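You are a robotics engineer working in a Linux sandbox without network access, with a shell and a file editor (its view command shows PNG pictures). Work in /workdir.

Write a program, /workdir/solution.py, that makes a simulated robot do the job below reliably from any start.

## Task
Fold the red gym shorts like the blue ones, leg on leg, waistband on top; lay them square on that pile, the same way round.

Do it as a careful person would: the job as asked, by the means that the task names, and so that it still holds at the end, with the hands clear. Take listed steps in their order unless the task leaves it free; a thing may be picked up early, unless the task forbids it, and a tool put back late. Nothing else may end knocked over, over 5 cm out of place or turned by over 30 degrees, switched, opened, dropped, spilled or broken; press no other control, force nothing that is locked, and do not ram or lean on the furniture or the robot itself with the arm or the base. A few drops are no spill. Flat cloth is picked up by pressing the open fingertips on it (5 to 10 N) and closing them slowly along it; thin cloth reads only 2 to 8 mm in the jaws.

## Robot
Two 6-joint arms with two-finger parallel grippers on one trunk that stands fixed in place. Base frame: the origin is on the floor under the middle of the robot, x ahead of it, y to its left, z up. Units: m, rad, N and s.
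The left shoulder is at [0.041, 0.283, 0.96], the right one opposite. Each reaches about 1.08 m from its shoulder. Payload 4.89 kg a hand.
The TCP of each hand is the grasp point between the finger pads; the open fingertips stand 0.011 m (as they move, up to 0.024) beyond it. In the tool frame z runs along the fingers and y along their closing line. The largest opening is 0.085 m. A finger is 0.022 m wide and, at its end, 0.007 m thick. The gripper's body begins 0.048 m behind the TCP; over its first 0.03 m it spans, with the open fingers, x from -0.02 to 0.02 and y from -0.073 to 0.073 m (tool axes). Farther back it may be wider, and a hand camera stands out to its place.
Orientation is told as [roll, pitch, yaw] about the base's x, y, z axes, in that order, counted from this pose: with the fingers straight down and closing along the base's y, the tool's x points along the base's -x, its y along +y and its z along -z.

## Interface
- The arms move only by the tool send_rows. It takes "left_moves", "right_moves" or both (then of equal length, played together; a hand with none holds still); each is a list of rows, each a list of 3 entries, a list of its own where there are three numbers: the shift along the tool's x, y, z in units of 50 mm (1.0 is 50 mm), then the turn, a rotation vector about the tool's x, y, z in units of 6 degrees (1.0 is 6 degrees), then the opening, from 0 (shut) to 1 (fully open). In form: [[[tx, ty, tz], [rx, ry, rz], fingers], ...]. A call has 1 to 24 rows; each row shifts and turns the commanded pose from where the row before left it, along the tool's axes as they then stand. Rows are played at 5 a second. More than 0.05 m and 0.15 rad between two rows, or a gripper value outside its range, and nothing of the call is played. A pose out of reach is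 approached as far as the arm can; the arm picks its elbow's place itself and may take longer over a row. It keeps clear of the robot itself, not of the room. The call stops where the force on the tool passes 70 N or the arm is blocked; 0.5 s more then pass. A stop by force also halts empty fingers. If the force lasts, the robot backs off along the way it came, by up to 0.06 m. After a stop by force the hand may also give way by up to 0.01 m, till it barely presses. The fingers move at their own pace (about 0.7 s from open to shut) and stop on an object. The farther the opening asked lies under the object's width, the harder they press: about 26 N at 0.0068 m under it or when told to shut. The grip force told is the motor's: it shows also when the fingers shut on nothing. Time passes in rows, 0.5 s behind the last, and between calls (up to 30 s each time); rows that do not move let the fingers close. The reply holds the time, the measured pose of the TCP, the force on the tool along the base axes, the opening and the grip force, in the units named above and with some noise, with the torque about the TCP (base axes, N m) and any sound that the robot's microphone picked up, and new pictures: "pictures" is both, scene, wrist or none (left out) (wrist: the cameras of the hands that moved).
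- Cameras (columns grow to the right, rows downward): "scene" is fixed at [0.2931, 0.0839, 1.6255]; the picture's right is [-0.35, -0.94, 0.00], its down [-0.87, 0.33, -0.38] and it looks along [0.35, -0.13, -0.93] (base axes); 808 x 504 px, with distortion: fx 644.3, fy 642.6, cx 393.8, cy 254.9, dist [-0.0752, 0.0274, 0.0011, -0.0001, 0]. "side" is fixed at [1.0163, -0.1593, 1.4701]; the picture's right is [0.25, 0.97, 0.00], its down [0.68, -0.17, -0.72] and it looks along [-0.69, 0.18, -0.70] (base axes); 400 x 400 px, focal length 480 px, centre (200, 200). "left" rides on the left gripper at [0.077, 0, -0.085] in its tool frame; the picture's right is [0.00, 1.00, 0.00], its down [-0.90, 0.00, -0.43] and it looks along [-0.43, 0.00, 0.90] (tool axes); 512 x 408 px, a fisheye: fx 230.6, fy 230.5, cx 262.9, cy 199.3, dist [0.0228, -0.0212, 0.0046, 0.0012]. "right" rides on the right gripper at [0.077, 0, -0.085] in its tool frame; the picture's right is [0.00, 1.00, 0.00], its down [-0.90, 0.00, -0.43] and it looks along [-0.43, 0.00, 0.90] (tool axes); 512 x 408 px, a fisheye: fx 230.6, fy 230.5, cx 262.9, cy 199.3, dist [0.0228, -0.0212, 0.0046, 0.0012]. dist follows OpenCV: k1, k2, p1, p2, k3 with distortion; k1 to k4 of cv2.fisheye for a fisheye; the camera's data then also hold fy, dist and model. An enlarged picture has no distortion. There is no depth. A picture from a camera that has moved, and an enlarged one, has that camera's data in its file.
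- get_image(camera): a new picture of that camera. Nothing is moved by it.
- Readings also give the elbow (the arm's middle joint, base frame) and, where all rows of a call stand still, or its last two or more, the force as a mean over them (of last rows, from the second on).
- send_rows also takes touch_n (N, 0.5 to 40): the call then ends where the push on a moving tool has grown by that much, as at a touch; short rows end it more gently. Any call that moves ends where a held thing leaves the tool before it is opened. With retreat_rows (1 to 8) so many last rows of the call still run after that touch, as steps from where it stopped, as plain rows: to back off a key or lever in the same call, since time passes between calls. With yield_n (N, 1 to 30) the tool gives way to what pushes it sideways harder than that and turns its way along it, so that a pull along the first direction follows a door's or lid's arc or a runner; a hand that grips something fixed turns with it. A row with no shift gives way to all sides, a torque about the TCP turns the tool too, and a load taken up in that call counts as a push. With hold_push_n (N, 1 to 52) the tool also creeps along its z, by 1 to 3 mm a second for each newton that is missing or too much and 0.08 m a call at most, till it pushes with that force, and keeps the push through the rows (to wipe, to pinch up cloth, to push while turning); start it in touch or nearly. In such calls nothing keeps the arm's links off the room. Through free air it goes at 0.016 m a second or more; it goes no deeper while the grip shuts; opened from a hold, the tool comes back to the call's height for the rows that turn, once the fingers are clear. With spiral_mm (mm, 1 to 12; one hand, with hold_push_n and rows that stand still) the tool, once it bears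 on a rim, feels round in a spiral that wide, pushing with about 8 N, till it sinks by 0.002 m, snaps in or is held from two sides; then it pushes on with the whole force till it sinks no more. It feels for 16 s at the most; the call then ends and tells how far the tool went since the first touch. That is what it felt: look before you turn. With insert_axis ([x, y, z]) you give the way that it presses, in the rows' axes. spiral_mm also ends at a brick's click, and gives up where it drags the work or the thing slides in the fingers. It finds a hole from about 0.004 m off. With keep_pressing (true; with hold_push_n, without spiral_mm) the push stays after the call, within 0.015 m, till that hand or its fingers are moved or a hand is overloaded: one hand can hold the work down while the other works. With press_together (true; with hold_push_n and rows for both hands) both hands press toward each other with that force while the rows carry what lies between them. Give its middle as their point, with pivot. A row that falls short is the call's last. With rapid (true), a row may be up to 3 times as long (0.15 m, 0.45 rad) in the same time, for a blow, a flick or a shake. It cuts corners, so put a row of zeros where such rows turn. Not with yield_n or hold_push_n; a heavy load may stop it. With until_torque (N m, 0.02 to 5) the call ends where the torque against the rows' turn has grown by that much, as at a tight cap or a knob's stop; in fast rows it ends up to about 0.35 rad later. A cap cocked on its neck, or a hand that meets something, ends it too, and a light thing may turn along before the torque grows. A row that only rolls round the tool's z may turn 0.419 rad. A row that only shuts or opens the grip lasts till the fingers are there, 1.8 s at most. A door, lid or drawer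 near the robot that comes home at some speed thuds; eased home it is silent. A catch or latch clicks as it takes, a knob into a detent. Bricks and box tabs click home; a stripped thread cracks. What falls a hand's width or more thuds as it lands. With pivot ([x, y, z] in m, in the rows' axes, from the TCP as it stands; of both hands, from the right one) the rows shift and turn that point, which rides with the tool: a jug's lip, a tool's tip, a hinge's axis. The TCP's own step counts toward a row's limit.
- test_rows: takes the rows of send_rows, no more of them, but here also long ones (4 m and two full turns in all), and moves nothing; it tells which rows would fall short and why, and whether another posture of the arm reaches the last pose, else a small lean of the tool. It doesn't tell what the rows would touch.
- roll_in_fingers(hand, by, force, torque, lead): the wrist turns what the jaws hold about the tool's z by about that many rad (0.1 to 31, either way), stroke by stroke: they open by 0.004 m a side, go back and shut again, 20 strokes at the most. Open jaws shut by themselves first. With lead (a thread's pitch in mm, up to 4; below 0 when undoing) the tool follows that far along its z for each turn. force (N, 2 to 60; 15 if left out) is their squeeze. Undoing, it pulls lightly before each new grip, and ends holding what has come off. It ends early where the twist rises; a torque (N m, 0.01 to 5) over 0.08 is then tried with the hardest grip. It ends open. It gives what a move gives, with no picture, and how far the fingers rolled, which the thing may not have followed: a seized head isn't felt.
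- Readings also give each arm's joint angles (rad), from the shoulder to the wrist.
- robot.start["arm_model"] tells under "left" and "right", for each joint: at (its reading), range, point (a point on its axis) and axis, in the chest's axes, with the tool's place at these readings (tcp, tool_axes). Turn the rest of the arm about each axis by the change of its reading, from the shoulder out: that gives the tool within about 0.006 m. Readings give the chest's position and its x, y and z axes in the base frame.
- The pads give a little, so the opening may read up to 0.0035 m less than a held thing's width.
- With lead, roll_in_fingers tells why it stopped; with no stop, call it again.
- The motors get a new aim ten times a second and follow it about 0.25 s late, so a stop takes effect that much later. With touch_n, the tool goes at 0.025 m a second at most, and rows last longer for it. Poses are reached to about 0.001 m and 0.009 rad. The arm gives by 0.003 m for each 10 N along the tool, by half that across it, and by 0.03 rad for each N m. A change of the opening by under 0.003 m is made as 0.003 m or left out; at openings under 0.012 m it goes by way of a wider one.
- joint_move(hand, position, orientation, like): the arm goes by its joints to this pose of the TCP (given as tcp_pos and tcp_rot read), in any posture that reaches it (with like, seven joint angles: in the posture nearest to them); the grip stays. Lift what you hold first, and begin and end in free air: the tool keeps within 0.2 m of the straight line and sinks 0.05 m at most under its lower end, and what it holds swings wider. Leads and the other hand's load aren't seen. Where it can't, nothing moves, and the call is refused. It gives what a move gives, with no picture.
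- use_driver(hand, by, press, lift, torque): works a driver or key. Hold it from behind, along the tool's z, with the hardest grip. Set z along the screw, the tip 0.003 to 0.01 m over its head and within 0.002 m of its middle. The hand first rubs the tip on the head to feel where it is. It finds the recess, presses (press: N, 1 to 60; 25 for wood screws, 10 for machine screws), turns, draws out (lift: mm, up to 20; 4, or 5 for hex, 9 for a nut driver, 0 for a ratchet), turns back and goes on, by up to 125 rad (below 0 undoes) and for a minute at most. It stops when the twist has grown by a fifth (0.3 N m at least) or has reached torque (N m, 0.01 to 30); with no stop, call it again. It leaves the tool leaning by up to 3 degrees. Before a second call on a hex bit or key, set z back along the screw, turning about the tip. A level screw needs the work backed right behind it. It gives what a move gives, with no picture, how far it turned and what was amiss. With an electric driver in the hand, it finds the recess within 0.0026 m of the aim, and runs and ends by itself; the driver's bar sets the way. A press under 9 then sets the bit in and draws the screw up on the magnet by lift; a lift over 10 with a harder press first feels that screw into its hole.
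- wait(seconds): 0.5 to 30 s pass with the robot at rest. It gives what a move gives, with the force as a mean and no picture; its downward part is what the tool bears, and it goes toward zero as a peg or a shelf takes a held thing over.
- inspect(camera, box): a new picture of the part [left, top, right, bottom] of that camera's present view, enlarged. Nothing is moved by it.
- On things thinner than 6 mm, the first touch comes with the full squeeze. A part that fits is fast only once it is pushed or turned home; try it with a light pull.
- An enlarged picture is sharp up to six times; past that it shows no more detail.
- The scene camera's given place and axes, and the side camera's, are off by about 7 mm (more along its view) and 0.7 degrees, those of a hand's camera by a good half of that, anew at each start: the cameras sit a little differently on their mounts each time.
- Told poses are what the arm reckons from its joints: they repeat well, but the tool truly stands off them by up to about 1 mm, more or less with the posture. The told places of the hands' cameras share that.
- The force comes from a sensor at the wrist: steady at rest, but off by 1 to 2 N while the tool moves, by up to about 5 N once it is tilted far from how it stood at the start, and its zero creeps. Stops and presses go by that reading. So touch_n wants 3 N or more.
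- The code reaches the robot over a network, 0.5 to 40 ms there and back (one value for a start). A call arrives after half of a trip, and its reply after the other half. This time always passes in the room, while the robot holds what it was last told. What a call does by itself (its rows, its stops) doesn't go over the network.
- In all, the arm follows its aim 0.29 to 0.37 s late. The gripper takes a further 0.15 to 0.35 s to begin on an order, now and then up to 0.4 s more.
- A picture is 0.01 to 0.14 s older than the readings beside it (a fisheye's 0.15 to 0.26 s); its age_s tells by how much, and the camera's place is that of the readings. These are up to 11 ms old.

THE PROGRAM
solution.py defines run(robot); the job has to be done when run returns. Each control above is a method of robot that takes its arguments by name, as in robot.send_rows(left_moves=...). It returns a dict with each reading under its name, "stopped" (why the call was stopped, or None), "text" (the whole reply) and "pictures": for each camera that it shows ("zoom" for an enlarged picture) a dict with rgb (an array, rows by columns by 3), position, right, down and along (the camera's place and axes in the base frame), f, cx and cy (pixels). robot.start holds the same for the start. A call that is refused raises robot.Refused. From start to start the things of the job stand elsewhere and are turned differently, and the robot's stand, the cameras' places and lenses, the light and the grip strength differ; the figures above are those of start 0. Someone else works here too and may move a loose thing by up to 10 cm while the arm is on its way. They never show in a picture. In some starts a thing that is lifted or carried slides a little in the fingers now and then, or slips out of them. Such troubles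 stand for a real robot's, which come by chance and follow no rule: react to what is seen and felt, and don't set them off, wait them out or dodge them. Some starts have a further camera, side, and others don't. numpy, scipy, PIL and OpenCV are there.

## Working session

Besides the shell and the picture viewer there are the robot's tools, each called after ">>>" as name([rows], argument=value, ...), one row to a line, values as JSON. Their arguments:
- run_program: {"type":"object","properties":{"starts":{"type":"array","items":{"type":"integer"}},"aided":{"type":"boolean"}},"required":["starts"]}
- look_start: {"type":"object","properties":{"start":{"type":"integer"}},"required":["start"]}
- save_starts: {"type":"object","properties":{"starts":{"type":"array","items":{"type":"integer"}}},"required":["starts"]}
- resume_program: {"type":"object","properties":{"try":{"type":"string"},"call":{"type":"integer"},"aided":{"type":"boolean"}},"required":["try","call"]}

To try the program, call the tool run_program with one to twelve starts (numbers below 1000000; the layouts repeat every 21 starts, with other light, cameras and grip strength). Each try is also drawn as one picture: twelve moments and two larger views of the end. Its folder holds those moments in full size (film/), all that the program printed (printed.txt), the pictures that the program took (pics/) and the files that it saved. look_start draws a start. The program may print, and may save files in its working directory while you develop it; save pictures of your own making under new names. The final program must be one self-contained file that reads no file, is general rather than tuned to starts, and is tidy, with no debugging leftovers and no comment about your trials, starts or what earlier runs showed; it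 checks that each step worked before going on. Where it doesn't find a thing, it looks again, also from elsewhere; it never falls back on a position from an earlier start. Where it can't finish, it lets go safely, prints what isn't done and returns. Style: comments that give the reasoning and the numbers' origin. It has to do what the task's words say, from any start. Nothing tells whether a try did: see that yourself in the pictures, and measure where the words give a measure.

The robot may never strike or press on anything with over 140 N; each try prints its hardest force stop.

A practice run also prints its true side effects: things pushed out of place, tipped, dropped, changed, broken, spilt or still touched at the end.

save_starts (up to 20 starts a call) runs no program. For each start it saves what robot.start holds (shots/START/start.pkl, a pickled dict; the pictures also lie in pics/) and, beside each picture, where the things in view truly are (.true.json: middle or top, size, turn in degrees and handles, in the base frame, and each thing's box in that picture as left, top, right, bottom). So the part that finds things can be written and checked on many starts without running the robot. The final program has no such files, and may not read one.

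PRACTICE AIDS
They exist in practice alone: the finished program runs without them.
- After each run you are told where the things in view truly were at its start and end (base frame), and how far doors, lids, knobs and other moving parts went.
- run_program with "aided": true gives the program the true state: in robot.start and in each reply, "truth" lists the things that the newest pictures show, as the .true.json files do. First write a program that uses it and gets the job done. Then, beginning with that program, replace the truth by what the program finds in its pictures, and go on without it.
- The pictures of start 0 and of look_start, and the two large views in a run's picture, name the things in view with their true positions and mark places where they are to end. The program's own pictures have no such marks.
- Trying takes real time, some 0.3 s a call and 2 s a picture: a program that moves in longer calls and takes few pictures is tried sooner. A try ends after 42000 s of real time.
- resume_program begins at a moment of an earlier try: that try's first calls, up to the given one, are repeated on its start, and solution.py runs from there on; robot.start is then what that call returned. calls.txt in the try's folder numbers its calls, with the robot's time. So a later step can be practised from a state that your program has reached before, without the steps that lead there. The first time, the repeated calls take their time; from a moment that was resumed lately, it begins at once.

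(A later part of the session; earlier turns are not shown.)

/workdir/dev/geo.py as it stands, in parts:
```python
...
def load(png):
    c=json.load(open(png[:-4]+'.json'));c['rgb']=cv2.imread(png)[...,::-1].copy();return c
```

```bash
cd /workdir && cat src/b_bench.py src/c_open.py
```

```text
# ---------------------------------------------------------------- table, eyes and fingers

PINCH_OPENING = 0.036  # gathers a pleat 18 mm high, about half the length of a finger pad
HOVER = 0.14  # fingertips this far over the table clear the crumpled shorts (0.11 m high)
ARM_GAP = 0.17  # between the arms' centre lines: two wrists of 0.06 m radius and some air


class Bench:
    """Knows the table and the pile on it; looks at the cloth, pinches it up and lets it go."""

    def __init__(self, robot):
        self.robot, self.body = robot, Body(robot)
        self.arm = self.body.arm
        self.lens = {hand: self._in_tool_frame(hand, robot.start["pictures"][hand]) for hand in HANDS}
        self.map = Grid((0.8, 0.0), (0.65, 1.2), 0.008)  # all that the arms can reach
        self.top = None  # the table's height

    def _in_tool_frame(self, hand, camera):
        axes = self.body.axes(hand)
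        lens = dict(camera, **{axis: camera[axis] @ axes for axis in ("right", "down", "along")})
        lens["position"] = (camera["position"] - self.body.reading[hand + "_tcp_pos"]) @ axes
        return lens

    def picture(self, hand):
        return self.robot.get_image(camera=hand)["pictures"][hand]

    # ---- moving about

    def rest(self, hand):
        return pose_at((0.42, 0.58 * SIDE[hand]), self.top + 0.4, 0.0)

    def clash(self, ways):
        """Whether the arms would come too near to each other on these ways."""
        paths = self.body.trace(ways)
        left, right = (paths[hand][::4] if hand in ways else self.body.pose(hand)[None] for hand in HANDS)
        gaps = self.body.gap(left, right)
        return gaps.min() < min(ARM_GAP, gaps[0], gaps[-1]) - 0.01

    def travel(self, goals, settle=0):
        """Bring empty hands to their goals. An idle hand that is in the way goes to rest."""
        ways = {hand: [goal] for hand, goal in goals.items()}
        if self.clash(ways):
            empty = [hand for hand in HANDS if not self.body.holds(hand)]
            aside = {hand: [self.rest(hand)] for hand in empty}
            if self.clash({**aside, **ways}):
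                self.body.move(aside, speed=0.45)
            else:
                ways = {**aside, **ways}
        self.body.move(ways, speed=0.45, settle=settle)
        return all(norm(self.body.pose(hand)[:3] - goal[:3]) < 0.015 for hand, goal in goals.items())

    # ---- looking

    def viewpoint(self, points, hands):
        """The hand and pose that see all these points of the table from the nearest and steepest."""
        middle = (points.min(0) + points.max(0)) / 2
        spots = np.c_[points, np.full(len(points), self.top)]
        best = (np.inf, None, None)
        for hand in hands:
            heading = self.arm[hand].heading(middle)
            back, ahead, height, turn, slant = (a.reshape(-1, 1) for a in np.meshgrid(
                (0, 0.08, 0.16, 0.26), (-0.04, 0.02, 0.08), np.arange(HOVER, 0.7, 0.06),
                np.linspace(-1.5, 1.5, 7), (0, 0.2, 0.4)))
            yaw = heading + turn
            xy = middle - back * along(heading) + ahead * along(yaw[:, 0])
            poses = np.hstack([xy, self.top + height, yaw, slant * along(heading)])
            poses = poses[(self.arm[hand].slack(poses) > 0) & (poses[:, 0] > 0.35)]
            if not len(poses):
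                continue
            axes = tool_axes(poses)
            tcp = poses[:, :3] - TIP * axes[:, :, 2]
            clear = project(self.lens[hand], (spots - tcp[:, None]) @ axes)[2]
            eye = tcp + axes @ self.lens[hand]["position"] - [*middle, self.top]
            now = self.body.pose(hand)
            cost = 20 * (1 - clear.mean(1)) + eye[:, 2] + norm(eye[:, :2]) / eye[:, 2]
            cost += 0.1 * norm(poses[:, :3] - now[:3]) + 0.02 * np.abs(poses[:, 3] - now[3])
            if self.body.holds(OTHER[hand]):
                pair = {hand: poses, OTHER[hand]: self.body.pose(OTHER[hand])[None]}
                cost += 200 * np.maximum(ARM_GAP + 0.03 - self.body.gap(**pair), 0)
            if cost.min() < best[0]:
                best = (cost.min(), hand, poses[np.argmin(cost)])
        return best[1:]

    def view(self, points, margin, height=0.004):
        """A top view, by an empty hand's camera, of these points and a margin round them."""
        ring = (np.reshape(points, (-1, 1, 2)) + margin * along(np.arange(8) * np.pi / 4)).reshape(-1, 2)
        ring = resampled(cv2.convexHull(ring.astype(np.float32))[:, 0].astype(float), 0.05)
        hand, pose = self.viewpoint(ring, [hand for hand in HANDS if not self.body.holds(hand)])
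        if hand is None:
            raise Failed("the shorts lie where no hand's camera can get")
        # Two still rows and the call's own 0.5 s cover the arm's lag (0.37 s) and the picture's age (0.26 s).
        self.travel({hand: pose}, settle=2)
        grid = Grid((ring.min(0) + ring.max(0)) / 2, np.ptp(ring, axis=0) / 2 + 0.15, 0.002)
        return TopView(self.picture(hand), grid, self.top + height)

    def find(self, colour, points, margin=0.05, height=0.004):
        """The patch of that colour expected round these points; looks again until it is seen whole."""
        for _ in range(4):
            view = self.view(points, margin, height)
            patch = Patch(view, colour(view) & (self.map.sample(self.table, view.grid.points()) > -0.06))
            if patch.area > 0.015 and patch.whole:
                break
            points, margin = (patch.outline, 0.1) if patch.area > 0.015 else (points, margin + 0.2)
        if patch.area < 0.015:  # a third of what the shorts cover in a tight heap
            raise Failed(f"the {colour.__name__} shorts are not to be seen on the table")
        return patch

    def survey(self):
        """Find the table, its height, the pile and the red shorts; returns the shorts' outline."""
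        for ahead, aside, slant in ((0.56, 0.3, 0.2), (0.75, 0.35, 0.4), (0.5, 0.6, 0.1)):
            height = self.arm["left"].foot[2] + 0.35  # as high as upright fingers get
            self.body.move({hand: [pose_at((ahead, aside * SIDE[hand]), height, 0.0, (slant, 0.0))]
                            for hand in HANDS}, speed=0.45, settle=2)
            cameras = [self.picture(hand) for hand in HANDS]
            views = [TopView(camera, self.map, height - 0.55) for camera in cameras]
            heaps = [Patch(view, view.red()) for view in views]
            if min(heap.area for heap in heaps) > 0.015:
                break
        else:
            raise Failed("the red shorts are not to be seen; nothing is folded")
        # The two sight lines to the heap cross a little above the table; a touch then gives its height.
        rays = [np.r_[heap.middle, view.height] - view.eye for heap, view in zip(heaps, views)]
        lengths = np.linalg.lstsq(np.stack([rays[0], -rays[1]], 1), views[1].eye - views[0].eye, rcond=None)[0]
        self.top = (views[0].eye + lengths[0] * rays[0])[2] - 0.02
        self.feel_table(self.chart(cameras))
        return self.chart(cameras).outline

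    def chart(self, cameras):
        """Map the table top and its part that the tray leaves free; returns the red patch."""
        views = [TopView(camera, self.map, self.top) for camera in cameras]
        seen = views[0].clear | views[1].clear

        def agreed(masks):
            """What both cameras put at the same place lies at the table's height."""
            return seen & np.all([mask | ~view.clear for mask, view in zip(masks, views)], 0)

        heap = Patch(views[0], agreed([view.red() for view in views]))
        tops = []
        for view in views:
            beside = view.clear & ~view.red() & (heap.depth < -0.02) & (heap.depth > -0.1)
            hue, light = view.yellowness(), view.rgb[..., 0]
            wood = (hue > 0.6 * np.median(hue[beside])) & (light > 0.6 * np.median(light[beside]))
            tops.append(wood | view.red())
        wood = Patch(views[0], ndimage.binary_opening(agreed(tops), iterations=3))
        table = self.map.filled(cv2.convexHull(wood.outline.astype(np.float32))[:, 0])
        self.table = self.map.depth(table)
        pile = Patch(views[0], agreed([view.blue() for view in views]) & (self.table > -0.1))
        if pile.area < 0.015:
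            raise Failed("the blue pile is not to be seen; nothing is folded")
        self.keep_off(pile)
        return heap

    def keep_off(self, pile):
        self.pile = pile
        tray = self.map.filled(cv2.boxPoints(cv2.minAreaRect(pile.outline.astype(np.float32))))
        self.free = np.minimum(self.table, -self.map.depth(tray) - 0.025)  # the tray's rim stands out by 25 mm

    def room(self, points):
        """How far inside the free part of the table the points lie."""
        return self.map.sample(self.free, points)

    def spare(self, hand, points, height=0.0, slant=0.45):
        """Room for a hand over these points: within its reach and 0.33 m clear of the trunk's axis."""
        return np.minimum(self.arm[hand].spare(points, self.top + height, slant), points[..., 0] - 0.33)

    def nearest_hand(self, point):
        return min(HANDS, key=lambda hand: norm(point - self.arm[hand].foot[:2]))

    def feel_table(self, heap):
        hand, points = self.nearest_hand(heap.middle), self.map.points()
        clearance = np.minimum.reduce([self.free, -heap.depth, self.spare(hand, points, slant=0.0) + 0.05])
        spot = points.reshape(-1, 2)[np.argmax(np.minimum(clearance, 0.12) - 0.05 * norm(points - heap.middle))]
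        yaw = self.arm[hand].heading(spot)
        self.body.opening[hand] = PINCH_OPENING
        self.travel({hand: pose_at(spot, self.top + HOVER, yaw)})
        self.body.move({hand: [pose_at(spot, self.top + 0.04, yaw)]})
        if not self.body.move({hand: [pose_at(spot, self.top - 0.07, yaw)]}, touch_n=5):
            raise Failed("the table is not where it was seen; nothing is folded")
        self.top = self.body.pose(hand)[2] + 0.002  # part-open fingers are 2 mm shorter than shut ones
        self.body.move({hand: [pose_at(spot, self.top + HOVER, yaw)]}, speed=0.45)

    # ---- pinching

    def pinch_pose(self, hand, point, closing, height=0.0):
        """A pose with both fingertips on the table, closing as nearly along that angle as reach
        allows. They stay level only if the hand slants about its closing line."""
        turn, slant = (a.ravel() for a in np.meshgrid(np.linspace(-1.5, 1.5, 31), np.linspace(-0.6, 0.6, 25)))
        yaw = self.body.wound(hand, point, closing + np.pi / 2 + turn, np.pi)
        poses = np.array([pose_at(point, self.top + height + 0.011 * abs(np.sin(s)), y, s * along(y))
                          for y, s in zip(yaw, slant)])
        short = np.maximum(0.004 - self.arm[hand].slack(poses), 0)
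        return poses[np.argmin(np.abs(turn) + np.abs(slant) + 200 * short)]

    def pinch(self, poses, opening=PINCH_OPENING):
        """Press the open fingertips on the cloth with 7 N and shut them; tells whether all hold it."""
        self.body.opening.update({hand: opening for hand in poses})
        if not self.travel({hand: raised(pose, HOVER) for hand, pose in poses.items()}):
            return False
        if not self.body.move({hand: [raised(pose, 0.008)] for hand, pose in poses.items()}, speed=0.18):
            rows = {hand: self.body.still(hand, 4) for hand in poses}
            self.body.opening.update({hand: 0.0 for hand in poses})
            self.body.send({hand: rows[hand] + self.body.still(hand, 1) for hand in poses}, hold_push_n=7)
        if all(self.body.holds(hand) for hand in poses):
            return True
        self.let_go(poses)
        return False

    def let_go(self, hands, opening=PINCH_OPENING):
        self.body.grip(hands, opening)
        poses = {hand: self.body.pose(hand) for hand in hands}
        self.body.move({hand: [raised(pose, max(self.top + HOVER - pose[2], 0.03))] for hand, pose in poses.items()})


def raised(pose, by):
    return pose + [0, 0, by, 0, 0, 0]


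def lack(have, want):
    """A cost that grows with the square of what is missing."""
    return np.maximum(want - have, 0) ** 2


# ---------------------------------------------------------------- opening the shorts out

HANG = 0.72  # the longest way through the cloth, corner to corner


class Job:
    def __init__(self, robot):
        self.bench = Bench(robot)
        self.body = self.bench.body
        self.cloth = None

    def look(self, points, margin=0.05):
        self.cloth = self.bench.find(TopView.red, points, margin)
        return self.cloth

    def places(self):
        """Places (x, y, turn) all over the free table, for the planners to choose from."""
        points = self.bench.map.points()[::3, ::3].reshape(-1, 2)
        points = points[self.bench.room(points) > 0.03]
        turns = np.arange(36) * np.pi / 18
        return np.c_[np.repeat(points, len(turns), 0), np.tile(turns, len(points))]

    def pinch_corner(self, hand, corner):
        inward = self.cloth.inward(corner)
        pose = self.bench.pinch_pose(hand, corner + 0.026 * inward, angle_of(left_of(inward)))
        return self.bench.pinch({hand: pose})

    def trail(self, holder, taker):
        """Hang the cloth from one hand and draw it out on the table, so that the corner that hung
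        lowest lies bare at the far end, where the taker reaches it. Returns the trail's place."""
        bench, length = self.bench, 0.46
        places = self.places()
        tail, end = places[:, :2], placed((length, 0), places)
        cost = lack(bench.room(placed([(0, 0), (0.15, 0), (0.3, 0)], places)), 0.18).sum(1)
        cost += lack(bench.room(end), 0.16 if taker == holder else 0.0)
        cost += 20 * (lack(bench.spare(holder, tail, HANG, 1.0), 0.03) + lack(bench.spare(holder, end, 0.3), 0.03))
        cost += 5 * lack(bench.spare(taker, placed([(0, 0), (0.15, 0)], places)), 0.13).sum(1)
        cost += 0.001 * norm(tail - self.body.pose(holder)[:2])
        if taker != holder:
            cost += 0.1 * lack(SIDE[holder] * np.sin(places[:, 2]), 0.5)
        place = places[np.argmin(cost)]
        start, tail, end = self.body.pose(holder), place[:2], placed((length, 0), place)
        self.body.move({holder: [raised(start, 0.3), pose_at(tail, bench.top + HANG, start[3])]}, settle=2)
        if self.body.holds(holder):
            way = [pose_at(end, bench.top + 0.3, start[3])]
            self.body.move({holder: way + [raised(way[0], -0.16)] * (taker == holder)})
        return place

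    def take_tail(self, hand, place):
        """Pinch the corner at the far end of a trail."""
        view = self.bench.view(placed([(0, 0), (0.2, 0)], place), 0.14)
        self.cloth = Patch(view, view.red())
        if self.cloth.area < 0.005:
            return False
        corners = np.array([point for point, _ in self.cloth.corners()])
        return self.pinch_corner(hand, corners[np.argmin(unplaced(corners, place)[:, 0])])

    def plan_spread(self, span, depth, shape, again):
        """Where to end a two-handed drag along the place's x, and on which side (+1: its y) the left
        hand is. The cloth's shape should lie on the free table, and both hands reach the points again."""
        bench, places = self.bench, self.places()
        common = lack(bench.room(placed(shape, places)), 0.06).sum(1)
        costs = []
        for side in (1, -1):
            cost = common.copy()
            for hand in HANDS:
                y = side * SIDE[hand] * span / 2
                first, last = placed((-depth - 0.04, y), places), placed((0, y), places)
                cost += 10 * (lack(bench.spare(hand, first, depth, 1.0), 0.01) + lack(bench.room(last), 0.04))
                cost += 10 * lack(bench.spare(hand, last), 0.02) + 0.2 * lack(bench.spare(hand, last), 0.12)
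                cost += lack(bench.spare(hand, placed(again, places)), 0.04).sum(1)
            costs.append(cost + 0.1 * lack(side * np.cos(places[:, 2]), 0.35))
        k, i = np.unravel_index(np.argmin(costs), (2, len(places)))
        print("spread plan", places[i].round(3), (1, -1)[k], np.min(costs))
        return places[i], (1, -1)[k]

    def pair(self, place, side, span, x, height):
        """Both hands' poses on a line across a place, turned as that line has turned."""
        now = {hand: self.body.pose(hand) for hand in HANDS}
        turn = wrap(place[2] + side * np.pi / 2 - angle_of(now["left"] - now["right"]))
        poses = {}
        for hand in HANDS:
            xy = placed((x, side * SIDE[hand] * span / 2), place)
            heading = self.body.arm[hand].heading(xy)
            poses[hand] = pose_at(xy, self.bench.top + height, np.clip(now[hand][3] + turn, heading - 2.6, heading + 2.6))
        return poses

    def carry(self, *stops, **options):
        stopped = self.body.move({hand: [stop[hand] for stop in stops] for hand in stops[0]}, **options)
        return all(self.body.holds(hand) for hand in stops[0])

    def span(self):
        return norm(self.body.pose("left")[:3] - self.body.pose("right")[:3])

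    def spread(self, depth, shape, again, stretch):
        span = self.span()
        place, side = self.plan_spread(0.66 if stretch else span, depth, shape, again)
        now = {hand: self.body.pose(hand) for hand in HANDS}
        up = {hand: raised(pose, self.bench.top + 0.3 - pose[2]) for hand, pose in now.items()}
        self.carry(up, self.pair(place, side, span - 0.01, -depth - 0.04, depth + 0.04), settle=2)
        if stretch:
            self.carry(self.pair(place, side, HANG + 0.05, -depth - 0.04, depth + 0.04), touch_n=4)
            span = self.span() - 0.01
            print("taut at", span + 0.01)
        self.carry(self.pair(place, side, span - 0.005, -0.04, 0.05), self.pair(place, side, span - 0.005, 0, 0.01), speed=0.2)
        self.bench.let_go(HANDS)
        self.look(placed(shape, place))
        return place
```

```bash
cd /workdir && cat dev/rec.py dev/e4.py dev/fake.py dev/sheet.py
```

```text
# ======== dev recorder (not part of the final program)
import os, pickle, sys, time, traceback
class Rec:
    def __init__(s, robot):
        s.r=robot; s.start=robot.start; s.Refused=robot.Refused; s.n=0; s.t0=time.time(); s.T=None; s.all={}
        os.makedirs('my',exist_ok=True); s.note(robot.start)
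        pickle.dump(robot.start,open('my/start.pkl','wb'))
    def note(s,o):
        for t in o.get('truth',[]) or []:
            if t['name'].startswith('red'): s.T=t
    def __getattr__(s,name):
        def f(**k):
            s.n+=1
            o=getattr(s.r,name)(**k); s.note(o)
            st='>'.join(x.name for x in traceback.extract_stack()[:-1] if x.filename.endswith('solution.py') and x.name not in('run','send','move','main','<listcomp>'))
            opt={a:b for a,b in k.items() if not a.endswith('_moves')}
            if name=='send_rows':
                hs=[h for h in HANDS if h+'_moves' in k]
                print(f"#{s.n} t={o['t']} w={time.time()-s.t0:.0f} {st} n={len(k[hs[0]+'_moves'])} {opt or ''}",*[f"{h[0]}{np.round(o[h+'_tcp_pos'],3).tolist()} F{o[h+'_contact_force']} w{o[h+'_grip_width']}" for h in hs],('STOP '+o['stopped'][:110]) if o['stopped'] else '')
                extra=[l for l in o['text'].split('\n') if not l.startswith(('t:','left_','right_','chest','left joints','right joints','stopped'))]
                if extra: print('    EXTRA',extra)
            else: print(f"#{s.n} {name} {st} {opt}")
            if o.get('pictures'):
                pickle.dump(dict(pictures=o['pictures'],truth=o.get('truth'),stack=st),open(f'my/{s.n:03d}.pkl','wb'))
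            if name=='send_rows' and o.get('truth') and s.T: print('    TRUE',s.T['own_corners'],s.T['neck'],s.T['lies_open'],s.T['top_z'])
            sys.stdout.flush()
            return o
        return f
def run(robot):
    keep=sys.stdout; sys.stdout=open('log.txt','w')
    try: main(Rec(robot))
    except Exception: traceback.print_exc(file=sys.stdout); print('CRASH',traceback.format_exc()[-300:],file=keep)
    finally: sys.stdout.flush(); sys.stdout=keep
START=int(os.getcwd().split('start')[-1].split('_')[0]) if 'start' in os.getcwd() else 0

def main(robot):
    j=Job(robot);b=j.bench
    j.look(b.survey());print('top',b.top)
    c=j.cloth.corners()[0][0];h=b.nearest_hand(j.cloth.middle)
    if not j.pinch_corner(h,c): print('no pinch');return
    p=j.trail(h,h);b.let_go([h])
    if not j.take_tail(h,p): print('no tail');return
    p=j.trail(h,OTHER[h])
    if not j.take_tail(OTHER[h],p): print('no tail 2');return
    j.spread(0.42,[(0,.33),(0,-.33),(-.25,.2),(-.25,-.2),(-.42,.1),(-.42,-.1)],[(-.4,0)],True)
    C=np.array(robot.T['own_corners'])[:,:2]
    pairs=[(0,3),(1,2),(2,3)]
    sc=[max(j.cloth.inside(C[list(q)])) for q in pairs];print('depths',j.cloth.inside(C))
    ok=[q for q,s in zip(pairs,sc) if s<0.012] or [pairs[int(np.argmin(sc))]]
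    q=max(ok,key=lambda q:norm(C[q[0]]-C[q[1]])/(0.4 if q==(2,3) else 0.49));print('pair',q)
    P=C[list(q)];P=np.array([p+0.03*j.cloth.inward(p) for p in P])
    opts=[]
    for a in (P,P[::-1]):
        poses={hh:b.pinch_pose(hh,pp,angle_of(left_of(P[0]-P[1]))) for hh,pp in zip(HANDS,a)}
        opts.append((min(j.body.gap(**poses)-ARM_GAP,*[b.spare(hh,pp,slant=0.6) for hh,pp in zip(HANDS,a)]),poses))
    s,poses=max(opts,key=lambda o:o[0]);print('assign',s)
    if not b.pinch(poses): print('no pinch 3');return
    if q==(2,3): j.spread(0.5,[(0,.2),(0,-.2),(-.25,.3),(-.25,-.3),(-.48,.3),(-.48,-.3)],[(-.25,0)],False)
    else: j.spread(0.58,[(0,.25),(0,-.25),(-.35,.28),(-.35,-.28),(-.58,.15),(-.58,-.15)],[(-.3,0)],False)
"""Kinematic stand-in for the robot: textured table, no cloth physics. Catches crashes and bad rows."""
import pickle,numpy as np,cv2,sys,os,time
from scipy.spatial.transform import Rotation as Ro
class Fake:
    class Refused(Exception):pass
    def __init__(s,i,G):
        s.G=G;S=pickle.load(open(f'/workdir/runs/007_start{i}/survey.pkl','rb'))[0]
        s.start=dict(S);s.start['arm_model']=pickle.load(open('/workdir/shots/0/start.pkl','rb'))['arm_model']
        s.grid=G['Grid']((0.8,0),(0.8,1.3),0.003);c=S['truth'][0]['centre']
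        s.tex=G['TopView'](S['pictures']['left' if c[1]>-0.1 and i!=7 else 'right'],s.grid,0.75).rgb
        s.p={h:np.array(S[h+'_tcp_pos']) for h in G['HANDS']};s.R={h:Ro.from_euler('xyz',S[h+'_tcp_rot']).as_matrix()@G['FINGERS_DOWN'] for h in s.p}
        s.w={h:0.085 for h in s.p};s.t=0
        s.cam={h:{k:((S['pictures'][h][k]-(s.p[h] if k=='position' else 0))@s.R[h]) for k in('position','right','down','along')} for h in s.p}
        s.body=G['Body'](s)
    def reply(s,st=None,pics={}):
        o=dict(stopped=st,text='t:',t=round(s.t,1),pictures=pics,truth=s.start['truth'])
        for h in s.p:
            o[h+'_tcp_pos']=s.p[h].round(4).tolist();o[h+'_tcp_rot']=Ro.from_matrix(s.R[h]@s.G['FINGERS_DOWN']).as_euler('xyz').round(3).tolist()
            o[h+'_grip_width']=round(s.w[h],4);o[h+'_contact_force']=[0,0,0]
        return o
    def send_rows(s,**k):
        hs=[h for h in s.p if h+'_moves' in k];n=len(k[hs[0]+'_moves']);assert 1<=n<=24 and all(len(k[h+'_moves'])==n for h in hs)
        m=3 if k.get('rapid') else 1;s.t+=0.5+n/5;worst=1;gap=1
        for i in range(n):
            for h in hs:
                t,r,g=k[h+'_moves'][i];t=np.array(t)*.05;r=np.radians(r)*6
                assert np.linalg.norm(t)<=.05*m and np.linalg.norm(r)<=.15*m and 0<=g<=1,(t,r,g)
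                s.p[h]=s.p[h]+s.R[h]@t;s.R[h]=s.R[h]@Ro.from_rotvec(r).as_matrix();s.w[h]=max(g*.085,.003)
                if k.get('touch_n') and s.p[h][2]<0.772: s.p[h][2]=0.772;return s.reply('touch')
                if s.p[h][2]<0.765: print('LOW!',s.p[h])
            s.body.reading=s.reply()
            worst=min(worst,*[s.body.arm[h].slack(s.body.pose(h)) for h in hs]);gap=min(gap,s.body.gap(s.body.pose('left'),s.body.pose('right')))
            if k.get('touch_n') and len(hs)==2 and np.linalg.norm(s.p['left']-s.p['right'])>0.62: return s.reply('touch')
        if worst<-0.006 or gap<0.15: print('WARN slack %.3f gap %.3f'%(worst,gap))
        return s.reply()
    def get_image(s,camera):
        h=camera;c=dict(s.start['pictures'][h])
        for k,v in s.cam[h].items(): c[k]=s.R[h]@v+(s.p[h] if k=='position' else 0)
        v,u=np.indices((408,512));x=(u-c['cx'])/c['f'];y=(v-c['cy'])/c['fy'];td=np.hypot(x,y)+1e-9;th=td.copy();k=c['dist']
        for _ in range(4): a=th*th;th=td/(1+a*(k[0]+a*(k[1]+a*(k[2]+a*k[3]))))
        d=(np.sin(th)*x/td)[...,None]*c['right']+(np.sin(th)*y/td)[...,None]*c['down']+np.cos(th)[...,None]*c['along']
        P=c['position'][:2]+d[...,:2]*((c['position'][2]-.75)/np.maximum(-d[...,2],.01))[...,None]
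        q=((P-s.grid.corner)/s.grid.cell).astype(np.float32)
        im=cv2.remap(s.tex,q[...,1],q[...,0],1).astype(np.uint8);o=c['rgb'];m=(o.max(2)<70)&(v>230);im[m]=o[m];c['rgb']=im
        return s.reply(pics={h:c})
if __name__=='__main__':
    os.makedirs('/tmp/fk',exist_ok=True);os.chdir('/tmp/fk')
    G={};exec(compile(open('/workdir/solution.py').read(),'solution.py','exec'),G)
    for i in map(int,sys.argv[1:]):
        t=time.time();G['run'](Fake(i,G));print('==',i,round(time.time()-t,1),flush=True);os.system("grep -v '^#\\|TRUE' log.txt; grep '^#.* t=' log.txt|tail -1|cut -c1-40")
# sheet.py out size half run:start[:indices] ...   top views of the recorded pictures, true corners marked
import sys,glob,pickle
exec(open('/workdir/src/a_base.py').read())
out,S,half=sys.argv[1],int(sys.argv[2]),float(sys.argv[3]);cols=int(sys.argv[4])
rows=[]
for a in sys.argv[5:]:
    a=a.split(':');fs=sorted(glob.glob(f'/workdir/runs/{int(a[0]):03d}_start{a[1]}/my/[0-9]*.pkl'))
    if len(a)>2:
        if a[2].startswith('#'): fs=[f for f in fs if str(int(f[-7:-4])) in a[2][1:].split(',')]
        elif a[2][0].isalpha(): fs=[f for f in fs if a[2] in pickle.load(open(f,'rb'))['stack']]
        else: fs=eval('fs['+a[2].replace('..',':')+']')
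    ims=[]
    for f in fs if isinstance(fs,list) else [fs]:
        d=pickle.load(open(f,'rb'));cam=list(d['pictures'].values())[0]
        if 'dist' not in cam: continue
        T=[t for t in d['truth'] or [] if t['name'].startswith('red')]
        v=TopView(cam,Grid((0.8,0),(0.65,1.2),0.01),0.754);p=Patch(v,v.red())
        c=T[0]['centre'][:2] if T else (p.middle if p.area else cam['position'][:2])
        g=Grid(c,half,2*half/S);v=TopView(cam,g,0.754)
        im=v.rgb.astype(np.uint8)[::-1,::-1,::-1].copy()
        if T:
            for k,q in enumerate(T[0]['own_corners']+[T[0]['neck']]):
                q=np.array(q);e=cam['position'];q=e+(q-e)*(e[2]-0.754)/max(e[2]-q[2],0.01)
                ij=(S-1-(q[:2]-g.corner)/g.cell).round().astype(int)
                cv2.circle(im,(int(ij[1]),int(ij[0])),3,[(0,255,0),(0,160,0),(255,255,0),(255,0,0),(255,255,255)][k],1)
        cv2.putText(im,a[1]+'#'+f[-7:-4],(4,14),0,0.45,(255,255,255),2);cv2.putText(im,a[1]+'#'+f[-7:-4],(4,14),0,0.45,(0,0,0),1);ims.append(im)
    rows.append(ims)
if cols: al=sum(rows,[]);rows=[al[i:i+cols] for i in range(0,len(al),cols)]
rows=[np.hstack(r) for r in rows if r];W=max(r.shape[1] for r in rows)
cv2.imwrite(out,np.vstack([np.pad(r,((0,0),(0,W-r.shape[1]),(0,0))) for r in rows]))
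```

```bash
cd /workdir && for k in 1 11 7; do echo "=== $k"; tail -n 16 runs/008_start$k/log.txt | cut -c1-260; done
```

```text
=== 1
#16 t=33.5 w=451 let_go n=3  r[0.928, -0.059, 0.945] F[-0.3, 0.4, -0.3] w0.0359 
    TRUE [[0.928, -0.049, 0.757], [0.816, -0.306, 0.752], [0.897, -0.102, 0.752], [0.886, -0.013, 0.752]] [0.935, 0.026, 0.752] 0.29 0.844
#17 t=36.5 w=453 take_tail>view>travel n=10 {'rapid': True} r[0.829, -0.403, 1.035] F[-0.1, 0.3, -0.2] w0.0359 
    TRUE [[0.928, -0.049, 0.757], [0.816, -0.306, 0.752], [0.897, -0.102, 0.752], [0.886, -0.013, 0.752]] [0.935, 0.026, 0.752] 0.29 0.844
#18 get_image take_tail>view>picture {'camera': 'right'}
#19 t=38.0 w=456 take_tail>pinch_corner>pinch>travel n=4 {'rapid': True} r[0.835, -0.314, 0.915] F[-0.5, -0.5, -0.3] w0.0359 
    TRUE [[0.928, -0.049, 0.757], [0.816, -0.306, 0.752], [0.897, -0.102, 0.752], [0.886, -0.013, 0.752]] [0.935, 0.026, 0.752] 0.29 0.844
#20 t=40.0 w=474 take_tail>pinch_corner>pinch n=6  r[0.835, -0.315, 0.783] F[0.1, 0.1, 0.4] w0.0359 
    TRUE [[0.928, -0.049, 0.757], [0.815, -0.306, 0.751], [0.897, -0.102, 0.752], [0.886, -0.013, 0.752]] [0.935, 0.026, 0.752] 0.29 0.844
#21 t=46.5 w=607 take_tail>pinch_corner>pinch n=5 {'hold_push_n': 7} r[0.836, -0.314, 0.778] F[-1.4, 1.4, 7.1] w0.0 
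    TRUE [[0.928, -0.049, 0.757], [0.821, -0.326, 0.751], [0.897, -0.102, 0.752], [0.886, -0.013, 0.752]] [0.935, 0.026, 0.752] 0.29 0.844
#22 t=48.8 w=657 take_tail>pinch_corner>pinch>let_go>grip n=1  r[0.835, -0.314, 0.779] F[0.2, -0.7, 0.6] w0.0359 
    TRUE [[0.928, -0.049, 0.756], [0.817, -0.307, 0.751], [0.897, -0.102, 0.752], [0.886, -0.013, 0.752]] [0.935, 0.026, 0.752] 0.29 0.843
#23 t=50.5 w=675 take_tail>pinch_corner>pinch>let_go n=5  r[0.836, -0.314, 0.911] F[-0.3, -0.2, -0.5] w0.0359 
    TRUE [[0.928, -0.049, 0.756], [0.817, -0.307, 0.752], [0.897, -0.102, 0.752], [0.886, -0.013, 0.752]] [0.935, 0.026, 0.752] 0.29 0.843
no tail
=== 11
#16 t=33.4 w=392 let_go n=3  l[0.952, 0.33, 0.947] F[0.0, -0.2, 0.2] w0.036 
    TRUE [[0.932, 0.346, 0.757], [0.799, 0.112, 0.752], [0.917, 0.3, 0.751], [0.9, 0.397, 0.762]] [0.936, 0.4, 0.751] 0.29 0.847
#17 t=35.9 w=410 take_tail>view>travel n=9 {'rapid': True} l[0.792, 0.013, 1.035] F[0.0, 0.2, 0.1] w0.036 
    TRUE [[0.932, 0.346, 0.757], [0.799, 0.112, 0.752], [0.917, 0.3, 0.751], [0.9, 0.397, 0.762]] [0.936, 0.4, 0.751] 0.29 0.846
#18 get_image take_tail>view>picture {'camera': 'left'}
#19 t=37.5 w=412 take_tail>pinch_corner>pinch>travel n=4 {'rapid': True} l[0.815, 0.1, 0.914] F[0.2, 0.0, 0.0] w0.036 
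    TRUE [[0.932, 0.346, 0.757], [0.799, 0.112, 0.752], [0.917, 0.3, 0.751], [0.9, 0.397, 0.762]] [0.936, 0.4, 0.751] 0.29 0.846
#20 t=39.4 w=427 take_tail>pinch_corner>pinch n=6  l[0.815, 0.1, 0.783] F[0.2, -0.3, 0.9] w0.036 
    TRUE [[0.932, 0.346, 0.757], [0.799, 0.112, 0.752], [0.917, 0.3, 0.751], [0.9, 0.397, 0.762]] [0.936, 0.4, 0.751] 0.29 0.846
#21 t=43.1 w=524 take_tail>pinch_corner>pinch n=5 {'hold_push_n': 7} l[0.816, 0.1, 0.778] F[-0.5, 1.8, 6.2] w0.0 
    TRUE [[0.932, 0.346, 0.757], [0.802, 0.096, 0.751], [0.917, 0.3, 0.751], [0.9, 0.397, 0.762]] [0.936, 0.4, 0.751] 0.29 0.845
#22 t=45.5 w=577 take_tail>pinch_corner>pinch>let_go>grip n=1  l[0.816, 0.1, 0.778] F[0.0, -0.6, 1.1] w0.036 
    TRUE [[0.932, 0.346, 0.757], [0.798, 0.113, 0.752], [0.917, 0.3, 0.751], [0.9, 0.397, 0.762]] [0.936, 0.4, 0.751] 0.29 0.845
#23 t=47.2 w=600 take_tail>pinch_corner>pinch>let_go n=5  l[0.815, 0.1, 0.911] F[0.1, -0.2, 0.3] w0.036 
    TRUE [[0.932, 0.346, 0.757], [0.798, 0.112, 0.752], [0.917, 0.3, 0.751], [0.9, 0.397, 0.762]] [0.936, 0.4, 0.751] 0.29 0.845
no tail
=== 7
#22 t=47.0 w=636 trail n=21  l[0.638, 0.099, 1.052] F[1.0, 0.9, -0.2] w0.0 STOP stopped in row 8 (left hand): the held thing left the tool; the commanded pose is now the measured one
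    TRUE [[0.479, -0.169, 0.751], [0.693, 0.093, 0.751], [0.527, -0.066, 0.751], [0.448, -0.247, 0.753]] [0.432, -0.147, 0.751] 0.28 0.827
#23 t=49.1 w=643 take_tail>view>travel n=7 {'rapid': True} l[0.714, -0.019, 1.035] F[-0.1, 1.0, -0.3] w0.0 
    TRUE [[0.479, -0.169, 0.751], [0.693, 0.093, 0.751], [0.527, -0.066, 0.751], [0.448, -0.247, 0.753]] [0.432, -0.147, 0.751] 0.28 0.827
#24 get_image take_tail>view>picture {'camera': 'left'}
#25 t=51.3 w=646 take_tail>pinch_corner>pinch>travel n=7 {'rapid': True} r[0.394, -0.259, 0.914] F[0.3, 0.1, 0.6] w0.0365 
    TRUE [[0.479, -0.169, 0.751], [0.693, 0.093, 0.751], [0.527, -0.066, 0.751], [0.448, -0.247, 0.753]] [0.432, -0.147, 0.751] 0.28 0.827
#26 t=53.2 w=648 take_tail>pinch_corner>pinch n=6  r[0.395, -0.258, 0.783] F[-0.4, 0.1, 0.2] w0.0365 
    TRUE [[0.479, -0.169, 0.751], [0.693, 0.093, 0.751], [0.527, -0.066, 0.751], [0.448, -0.247, 0.753]] [0.432, -0.147, 0.751] 0.28 0.827
#27 t=55.5 w=651 take_tail>pinch_corner>pinch n=5 {'hold_push_n': 7} r[0.395, -0.258, 0.774] F[-0.3, -0.2, 1.1] w0.0 
    TRUE [[0.479, -0.169, 0.751], [0.693, 0.093, 0.751], [0.527, -0.066, 0.751], [0.448, -0.247, 0.753]] [0.432, -0.147, 0.751] 0.28 0.827
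#28 t=57.0 w=653 take_tail>pinch_corner>pinch>let_go>grip n=1  r[0.395, -0.258, 0.774] F[-0.1, 0.1, 0.5] w0.0358 
    TRUE [[0.479, -0.169, 0.751], [0.693, 0.093, 0.751], [0.527, -0.066, 0.751], [0.448, -0.247, 0.753]] [0.432, -0.147, 0.751] 0.28 0.827
#29 t=58.8 w=655 take_tail>pinch_corner>pinch>let_go n=5  r[0.394, -0.258, 0.914] F[-0.2, 0.0, -0.9] w0.0358 
    TRUE [[0.479, -0.169, 0.751], [0.693, 0.093, 0.751], [0.527, -0.066, 0.751], [0.448, -0.247, 0.753]] [0.432, -0.147, 0.751] 0.28 0.827
no tail 2
```

```bash
cd /workdir && for k in 5 14; do echo "=== $k"; tail -n 14 runs/008_start$k/log.txt | cut -c1-280; done; echo; grep -v TRUE runs/008_start2/log.txt | sed -n '12,45p' | cut -c1-260
```

```text
=== 5
depths [-0.00818836  0.02259539  0.01259539 -0.00227056]
pair (0, 3)
assign 0.14083427177271557
#36 t=84.7 w=1122 pinch>travel n=8 {'rapid': True} l[0.849, -0.027, 0.914] F[-0.3, -0.2, -0.1] w0.0363 r[0.581, -0.259, 0.915] F[0.2, 1.4, 0.1] w0.0361 
    TRUE [[0.85, 0.003, 0.752], [0.945, -0.614, 0.781], [0.596, -0.498, 0.754], [0.559, -0.241, 0.763]] [0.601, -0.368, 0.764] 0.61 0.797
#37 t=86.5 w=1130 pinch n=6  l[0.851, -0.027, 0.782] F[-0.9, 0.1, 1.0] w0.0367 r[0.582, -0.26, 0.782] F[0.7, 0.2, 0.1] w0.0361 
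    TRUE [[0.855, 0.003, 0.752], [0.945, -0.614, 0.781], [0.596, -0.498, 0.754], [0.558, -0.239, 0.758]] [0.601, -0.368, 0.764] 0.61 0.797
#38 t=93.0 w=1226 pinch n=5 {'hold_push_n': 7} l[0.851, -0.027, 0.779] F[0.8, -2.3, 6.6] w0.0 r[0.582, -0.26, 0.777] F[1.4, 0.3, 6.7] w0.0053 
    TRUE [[0.843, 0.015, 0.752], [0.951, -0.604, 0.782], [0.595, -0.498, 0.754], [0.567, -0.25, 0.754]] [0.6, -0.363, 0.762] 0.61 0.798
#39 t=95.3 w=1266 pinch>let_go>grip n=1  l[0.851, -0.027, 0.779] F[-0.6, 0.2, 0.6] w0.0361 r[0.582, -0.26, 0.778] F[0.0, 0.2, -0.2] w0.0361 
    TRUE [[0.854, 0.001, 0.752], [0.951, -0.603, 0.782], [0.595, -0.498, 0.754], [0.558, -0.237, 0.754]] [0.6, -0.366, 0.764] 0.61 0.797
#40 t=96.9 w=1282 pinch>let_go n=5  l[0.85, -0.027, 0.909] F[-0.4, -0.1, -1.1] w0.0361 r[0.582, -0.26, 0.91] F[0.3, 0.9, -0.7] w0.0361 
    TRUE [[0.856, 0.006, 0.752], [0.951, -0.603, 0.782], [0.595, -0.498, 0.754], [0.558, -0.239, 0.756]] [0.6, -0.366, 0.764] 0.61 0.797
no pinch 3
=== 14
pair (0, 3)
assign -0.0481009482683723
#37 t=85.7 w=1059 pinch>travel n=10 {'rapid': True} l[0.925, -0.224, 0.91] F[-0.1, -1.5, 1.3] w0.0364 r[0.717, -0.541, 0.914] F[-0.3, 0.1, 0.0] w0.036 
    TRUE [[0.965, -0.217, 0.765], [0.382, -0.058, 0.751], [0.689, -0.355, 0.751], [0.736, -0.561, 0.761]] [0.798, -0.379, 0.751] 0.63 0.793
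#38 t=87.4 w=1069 pinch n=6  l[0.923, -0.221, 0.794] F[0.9, -2.0, 1.3] w0.0364 r[0.716, -0.539, 0.8] F[-0.1, -0.1, -0.2] w0.036 STOP stopped in row 6 (left hand): the arm was blocked; the commanded pose is now the measured one
    EXTRA ['left hand out of reach, approached as far as the arm can: row 6 (row 6: joint 3 at its end (1 is at the shoulder); short by 0.007 m and 0.0 rad)', 'the left forearm leant on something, up to 32 N', 'stops so far: 1']
    TRUE [[0.965, -0.217, 0.765], [0.382, -0.058, 0.751], [0.689, -0.355, 0.751], [0.734, -0.561, 0.76]] [0.798, -0.379, 0.751] 0.63 0.792
#39 t=88.2 w=1078 pinch>let_go>grip n=1  l[0.923, -0.221, 0.795] F[0.7, -2.1, 1.6] w0.0364 r[0.715, -0.539, 0.799] F[-0.2, -0.3, -0.5] w0.036 
    EXTRA ['the left forearm leant on something, up to 7 N', 'stops so far: 1']
    TRUE [[0.965, -0.217, 0.765], [0.382, -0.058, 0.751], [0.689, -0.355, 0.751], [0.734, -0.561, 0.76]] [0.798, -0.379, 0.751] 0.63 0.792
#40 t=89.8 w=1088 pinch>let_go n=5  l[0.923, -0.221, 0.901] F[0.2, -2.2, 1.1] w0.0364 r[0.715, -0.539, 0.915] F[0.1, -0.2, -0.2] w0.036 
    EXTRA ['the left forearm leant on something, up to 9 N', 'stops so far: 1']
    TRUE [[0.965, -0.217, 0.765], [0.382, -0.058, 0.751], [0.689, -0.355, 0.751], [0.734, -0.561, 0.76]] [0.798, -0.379, 0.751] 0.63 0.792
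no pinch 3

#11 t=16.6 w=32 pinch_corner>pinch n=6  l[0.786, 0.13, 0.785] F[0.3, 0.3, 4.2] w0.036 
#12 t=20.5 w=134 pinch_corner>pinch n=5 {'hold_push_n': 7} l[0.786, 0.131, 0.786] F[0.2, 0.8, 8.4] w0.0053 
#13 t=25.6 w=260 trail n=21  l[0.669, 0.22, 1.488] F[0.0, 0.2, -1.6] w0.0036 
#14 t=30.3 w=369 trail n=20  l[0.975, 0.569, 0.916] F[-0.2, 0.2, -0.3] w0.0036 
#15 t=31.6 w=396 let_go>grip n=1  l[0.975, 0.569, 0.917] F[-0.4, 0.0, 0.0] w0.0364 
#16 t=32.9 w=409 let_go n=3  l[0.974, 0.568, 0.947] F[-0.1, -0.3, -0.1] w0.0364 
#17 t=35.1 w=410 take_tail>view>travel n=8 {'rapid': True} l[0.808, 0.242, 1.036] F[0.1, 0.0, 0.3] w0.0364 
#18 get_image take_tail>view>picture {'camera': 'left'}
#19 t=37.5 w=413 take_tail>pinch_corner>pinch>travel n=8 {'rapid': True} l[0.832, 0.35, 0.914] F[-0.1, 0.2, -0.4] w0.0364 
#20 t=39.4 w=429 take_tail>pinch_corner>pinch n=6  l[0.831, 0.351, 0.785] F[0.0, 0.2, 4.2] w0.0367 
#21 t=42.2 w=491 take_tail>pinch_corner>pinch n=5 {'hold_push_n': 7} l[0.831, 0.35, 0.777] F[-1.1, 0.1, 5.6] w0.0008 
#22 t=46.8 w=595 trail n=23  l[0.664, 0.165, 1.414] F[0.4, 0.3, 0.5] w0.0 STOP stopped in row 18 (left hand): the held thing left the tool; the commanded pose is now the measured one
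#23 t=49.3 w=606 take_tail>view>travel n=9 {'rapid': True} l[0.725, 0.192, 1.035] F[-0.3, 0.0, 0.6] w0.0 
#24 get_image take_tail>view>picture {'camera': 'left'}
#25 t=52.0 w=609 take_tail>pinch_corner>pinch>travel n=10 {'rapid': True} r[0.806, 0.138, 0.917] F[-0.2, -1.0, 0.5] w0.0364 
#26 t=54.0 w=626 take_tail>pinch_corner>pinch n=6  r[0.809, 0.139, 0.786] F[-0.3, -0.9, 0.4] w0.0364 
#27 t=57.8 w=703 take_tail>pinch_corner>pinch n=5 {'hold_push_n': 7} r[0.808, 0.142, 0.778] F[-0.5, -1.1, 7.4] w0.0043 
spread plan [0.894 0.432 0.   ] 1 0.021363608163168114
#28 t=63.2 w=793 spread>carry n=23  l[0.434, 0.563, 1.234] F[0.0, -0.2, 0.4] w0.0 r[0.429, 0.296, 1.23] F[-0.1, -0.5, -2.4] w0.004 
#29 t=74.0 w=938 spread>carry n=8 {'touch_n': 4} l[0.433, 0.817, 1.235] F[-0.8, -0.3, 0.1] w0.0 r[0.435, 0.047, 1.236] F[-0.1, 0.4, -2.6] w0.004 
taut at 0.7695605326116465
#30 t=78.5 w=1013 spread>carry n=19  l[0.895, 0.81, 0.786] F[-0.6, 0.3, -0.1] w0.0 r[0.89, 0.051, 0.784] F[-0.3, -2.2, 0.9] w0.004 
#31 t=80.0 w=1037 spread>let_go>grip n=1  l[0.895, 0.81, 0.786] F[-0.2, 0.1, -0.2] w0.036 r[0.889, 0.051, 0.783] F[-0.3, -2.0, 1.2] w0.036 
#32 t=81.6 w=1059 spread>let_go n=5  l[0.893, 0.811, 0.915] F[-0.9, -0.7, 0.4] w0.036 r[0.888, 0.052, 0.914] F[-0.2, -0.4, -0.2] w0.036 
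#33 t=84.3 w=1069 spread>look>find>view>travel n=10 {'rapid': True} l[0.694, 0.414, 1.153] F[-0.4, 0.1, 0.0] w0.036 
#34 get_image spread>look>find>view>picture {'camera': 'left'}
#35 t=87.5 w=1072 spread>look>find>view>travel n=12 {'rapid': True} l[0.498, 0.394, 1.454] F[-0.6, -0.3, 0.4] w0.036 
#36 get_image spread>look>find>view>picture {'camera': 'left'}
#37 t=89.8 w=1075 spread>look>find>view>travel n=8 {'rapid': True} l[0.375, 0.425, 1.453] F[0.1, -0.1, -0.2] w0.036 
#38 get_image spread>look>find>view>picture {'camera': 'left'}
#39 t=91.9 w=1077 spread>look>find>view>travel n=6 {'rapid': True} l[0.534, 0.428, 1.453] F[0.0, 0.1, -0.2] w0.036 
#40 get_image spread>look>find>view>picture {'camera': 'left'}
Traceback (most recent call last):
  File "solution.py", line 703, in run
```

```bash
cd /workdir && python dev/sheet.py pics/a.png 500 0.42 3 8:19:#44 8:9:#46 8:8:#47 8:0:#45 8:3:#38 8:0:2..3 && python - <<'E'
import pickle
d=pickle.load(open('/workdir/runs/008_start0/my/start.pkl','rb'))
for t in d['truth']: print(t)
E
```

```text
{'name': 'red gym shorts', 'centre': [0.638, 0.086, 0.782], 'corners': [[0.653, -0.037, 0.787], [0.765, 0.133, 0.752], [0.607, 0.215, 0.758], [0.518, 0.043, 0.755]], 'top_z': 0.863, 'own_corners': [[0.657, 0.047, 0.751], [0.751, 0.127, 0.751], [0.691, 0.214, 0.756], [0.572, 0.159, 0.752]], 'lies_open': 0.18, 'neck': [0.683, 0.153, 0.751]}
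```

View /workdir/pics/a.png

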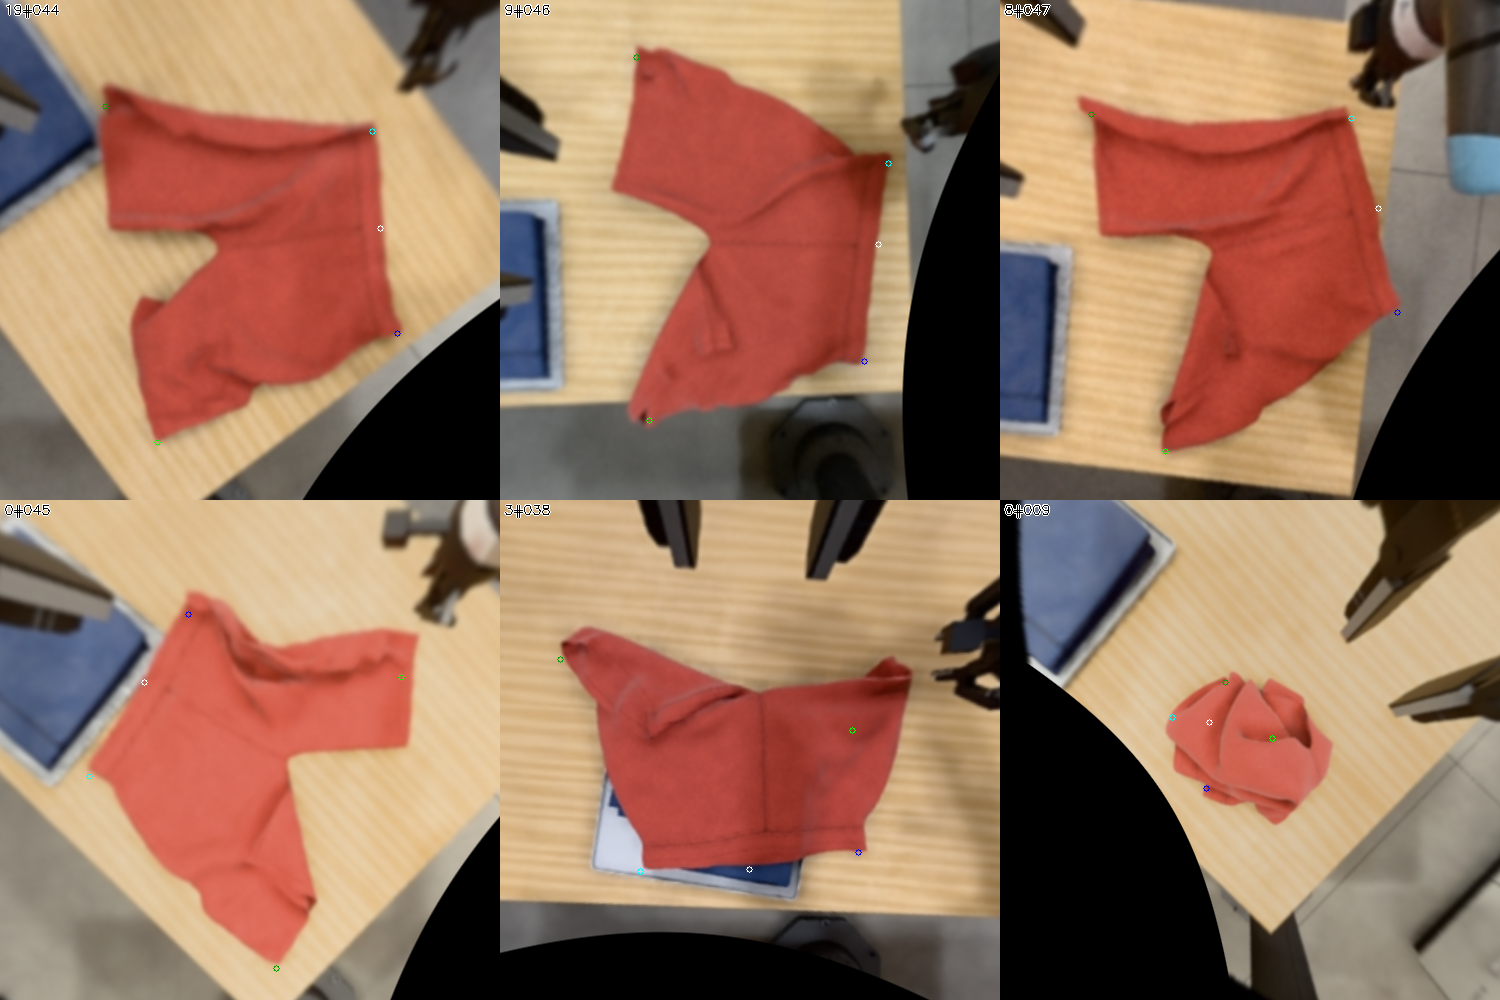

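```bash
cd /workdir && ls pics | head -50; ls runs/003_start1 runs/004_start16 runs/006_start16 runs/007_start0; python - <<'E'
import pickle,glob
for f in sorted(glob.glob('/workdir/runs/008_start0/my/0*.pkl'))[:2]:
    d=pickle.load(open(f,'rb'))
    for t in d['truth']: print(t)
E
```

```text
a.png
b.png
m0.png
m1.png
runs/003_start1:
calls.txt
film.png
pics
printed.txt
solution.py

runs/004_start16:
calls.txt
film.png
printed.txt
solution.py

runs/006_start16:
calls.txt
film.png
printed.txt
solution.py

runs/007_start0:
calls.txt
film
film.png
pics
printed.txt
solution.py
survey.pkl
{'name': 'red gym shorts', 'centre': [0.638, 0.086, 0.782], 'corners': [[0.653, -0.037, 0.787], [0.765, 0.133, 0.752], [0.607, 0.215, 0.758], [0.518, 0.043, 0.755]], 'top_z': 0.863, 'own_corners': [[0.657, 0.047, 0.751], [0.751, 0.127, 0.751], [0.691, 0.214, 0.756], [0.572, 0.159, 0.752]], 'lies_open': 0.18, 'neck': [0.683, 0.153, 0.751]}
{'name': 'red gym shorts', 'centre': [0.638, 0.086, 0.782], 'corners': [[0.653, -0.037, 0.787], [0.765, 0.133, 0.752], [0.607, 0.215, 0.758], [0.518, 0.043, 0.755]], 'top_z': 0.863, 'own_corners': [[0.657, 0.047, 0.751], [0.751, 0.127, 0.751], [0.691, 0.214, 0.756], [0.572, 0.159, 0.752]], 'lies_open': 0.18, 'neck': [0.683, 0.153, 0.751]}
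```

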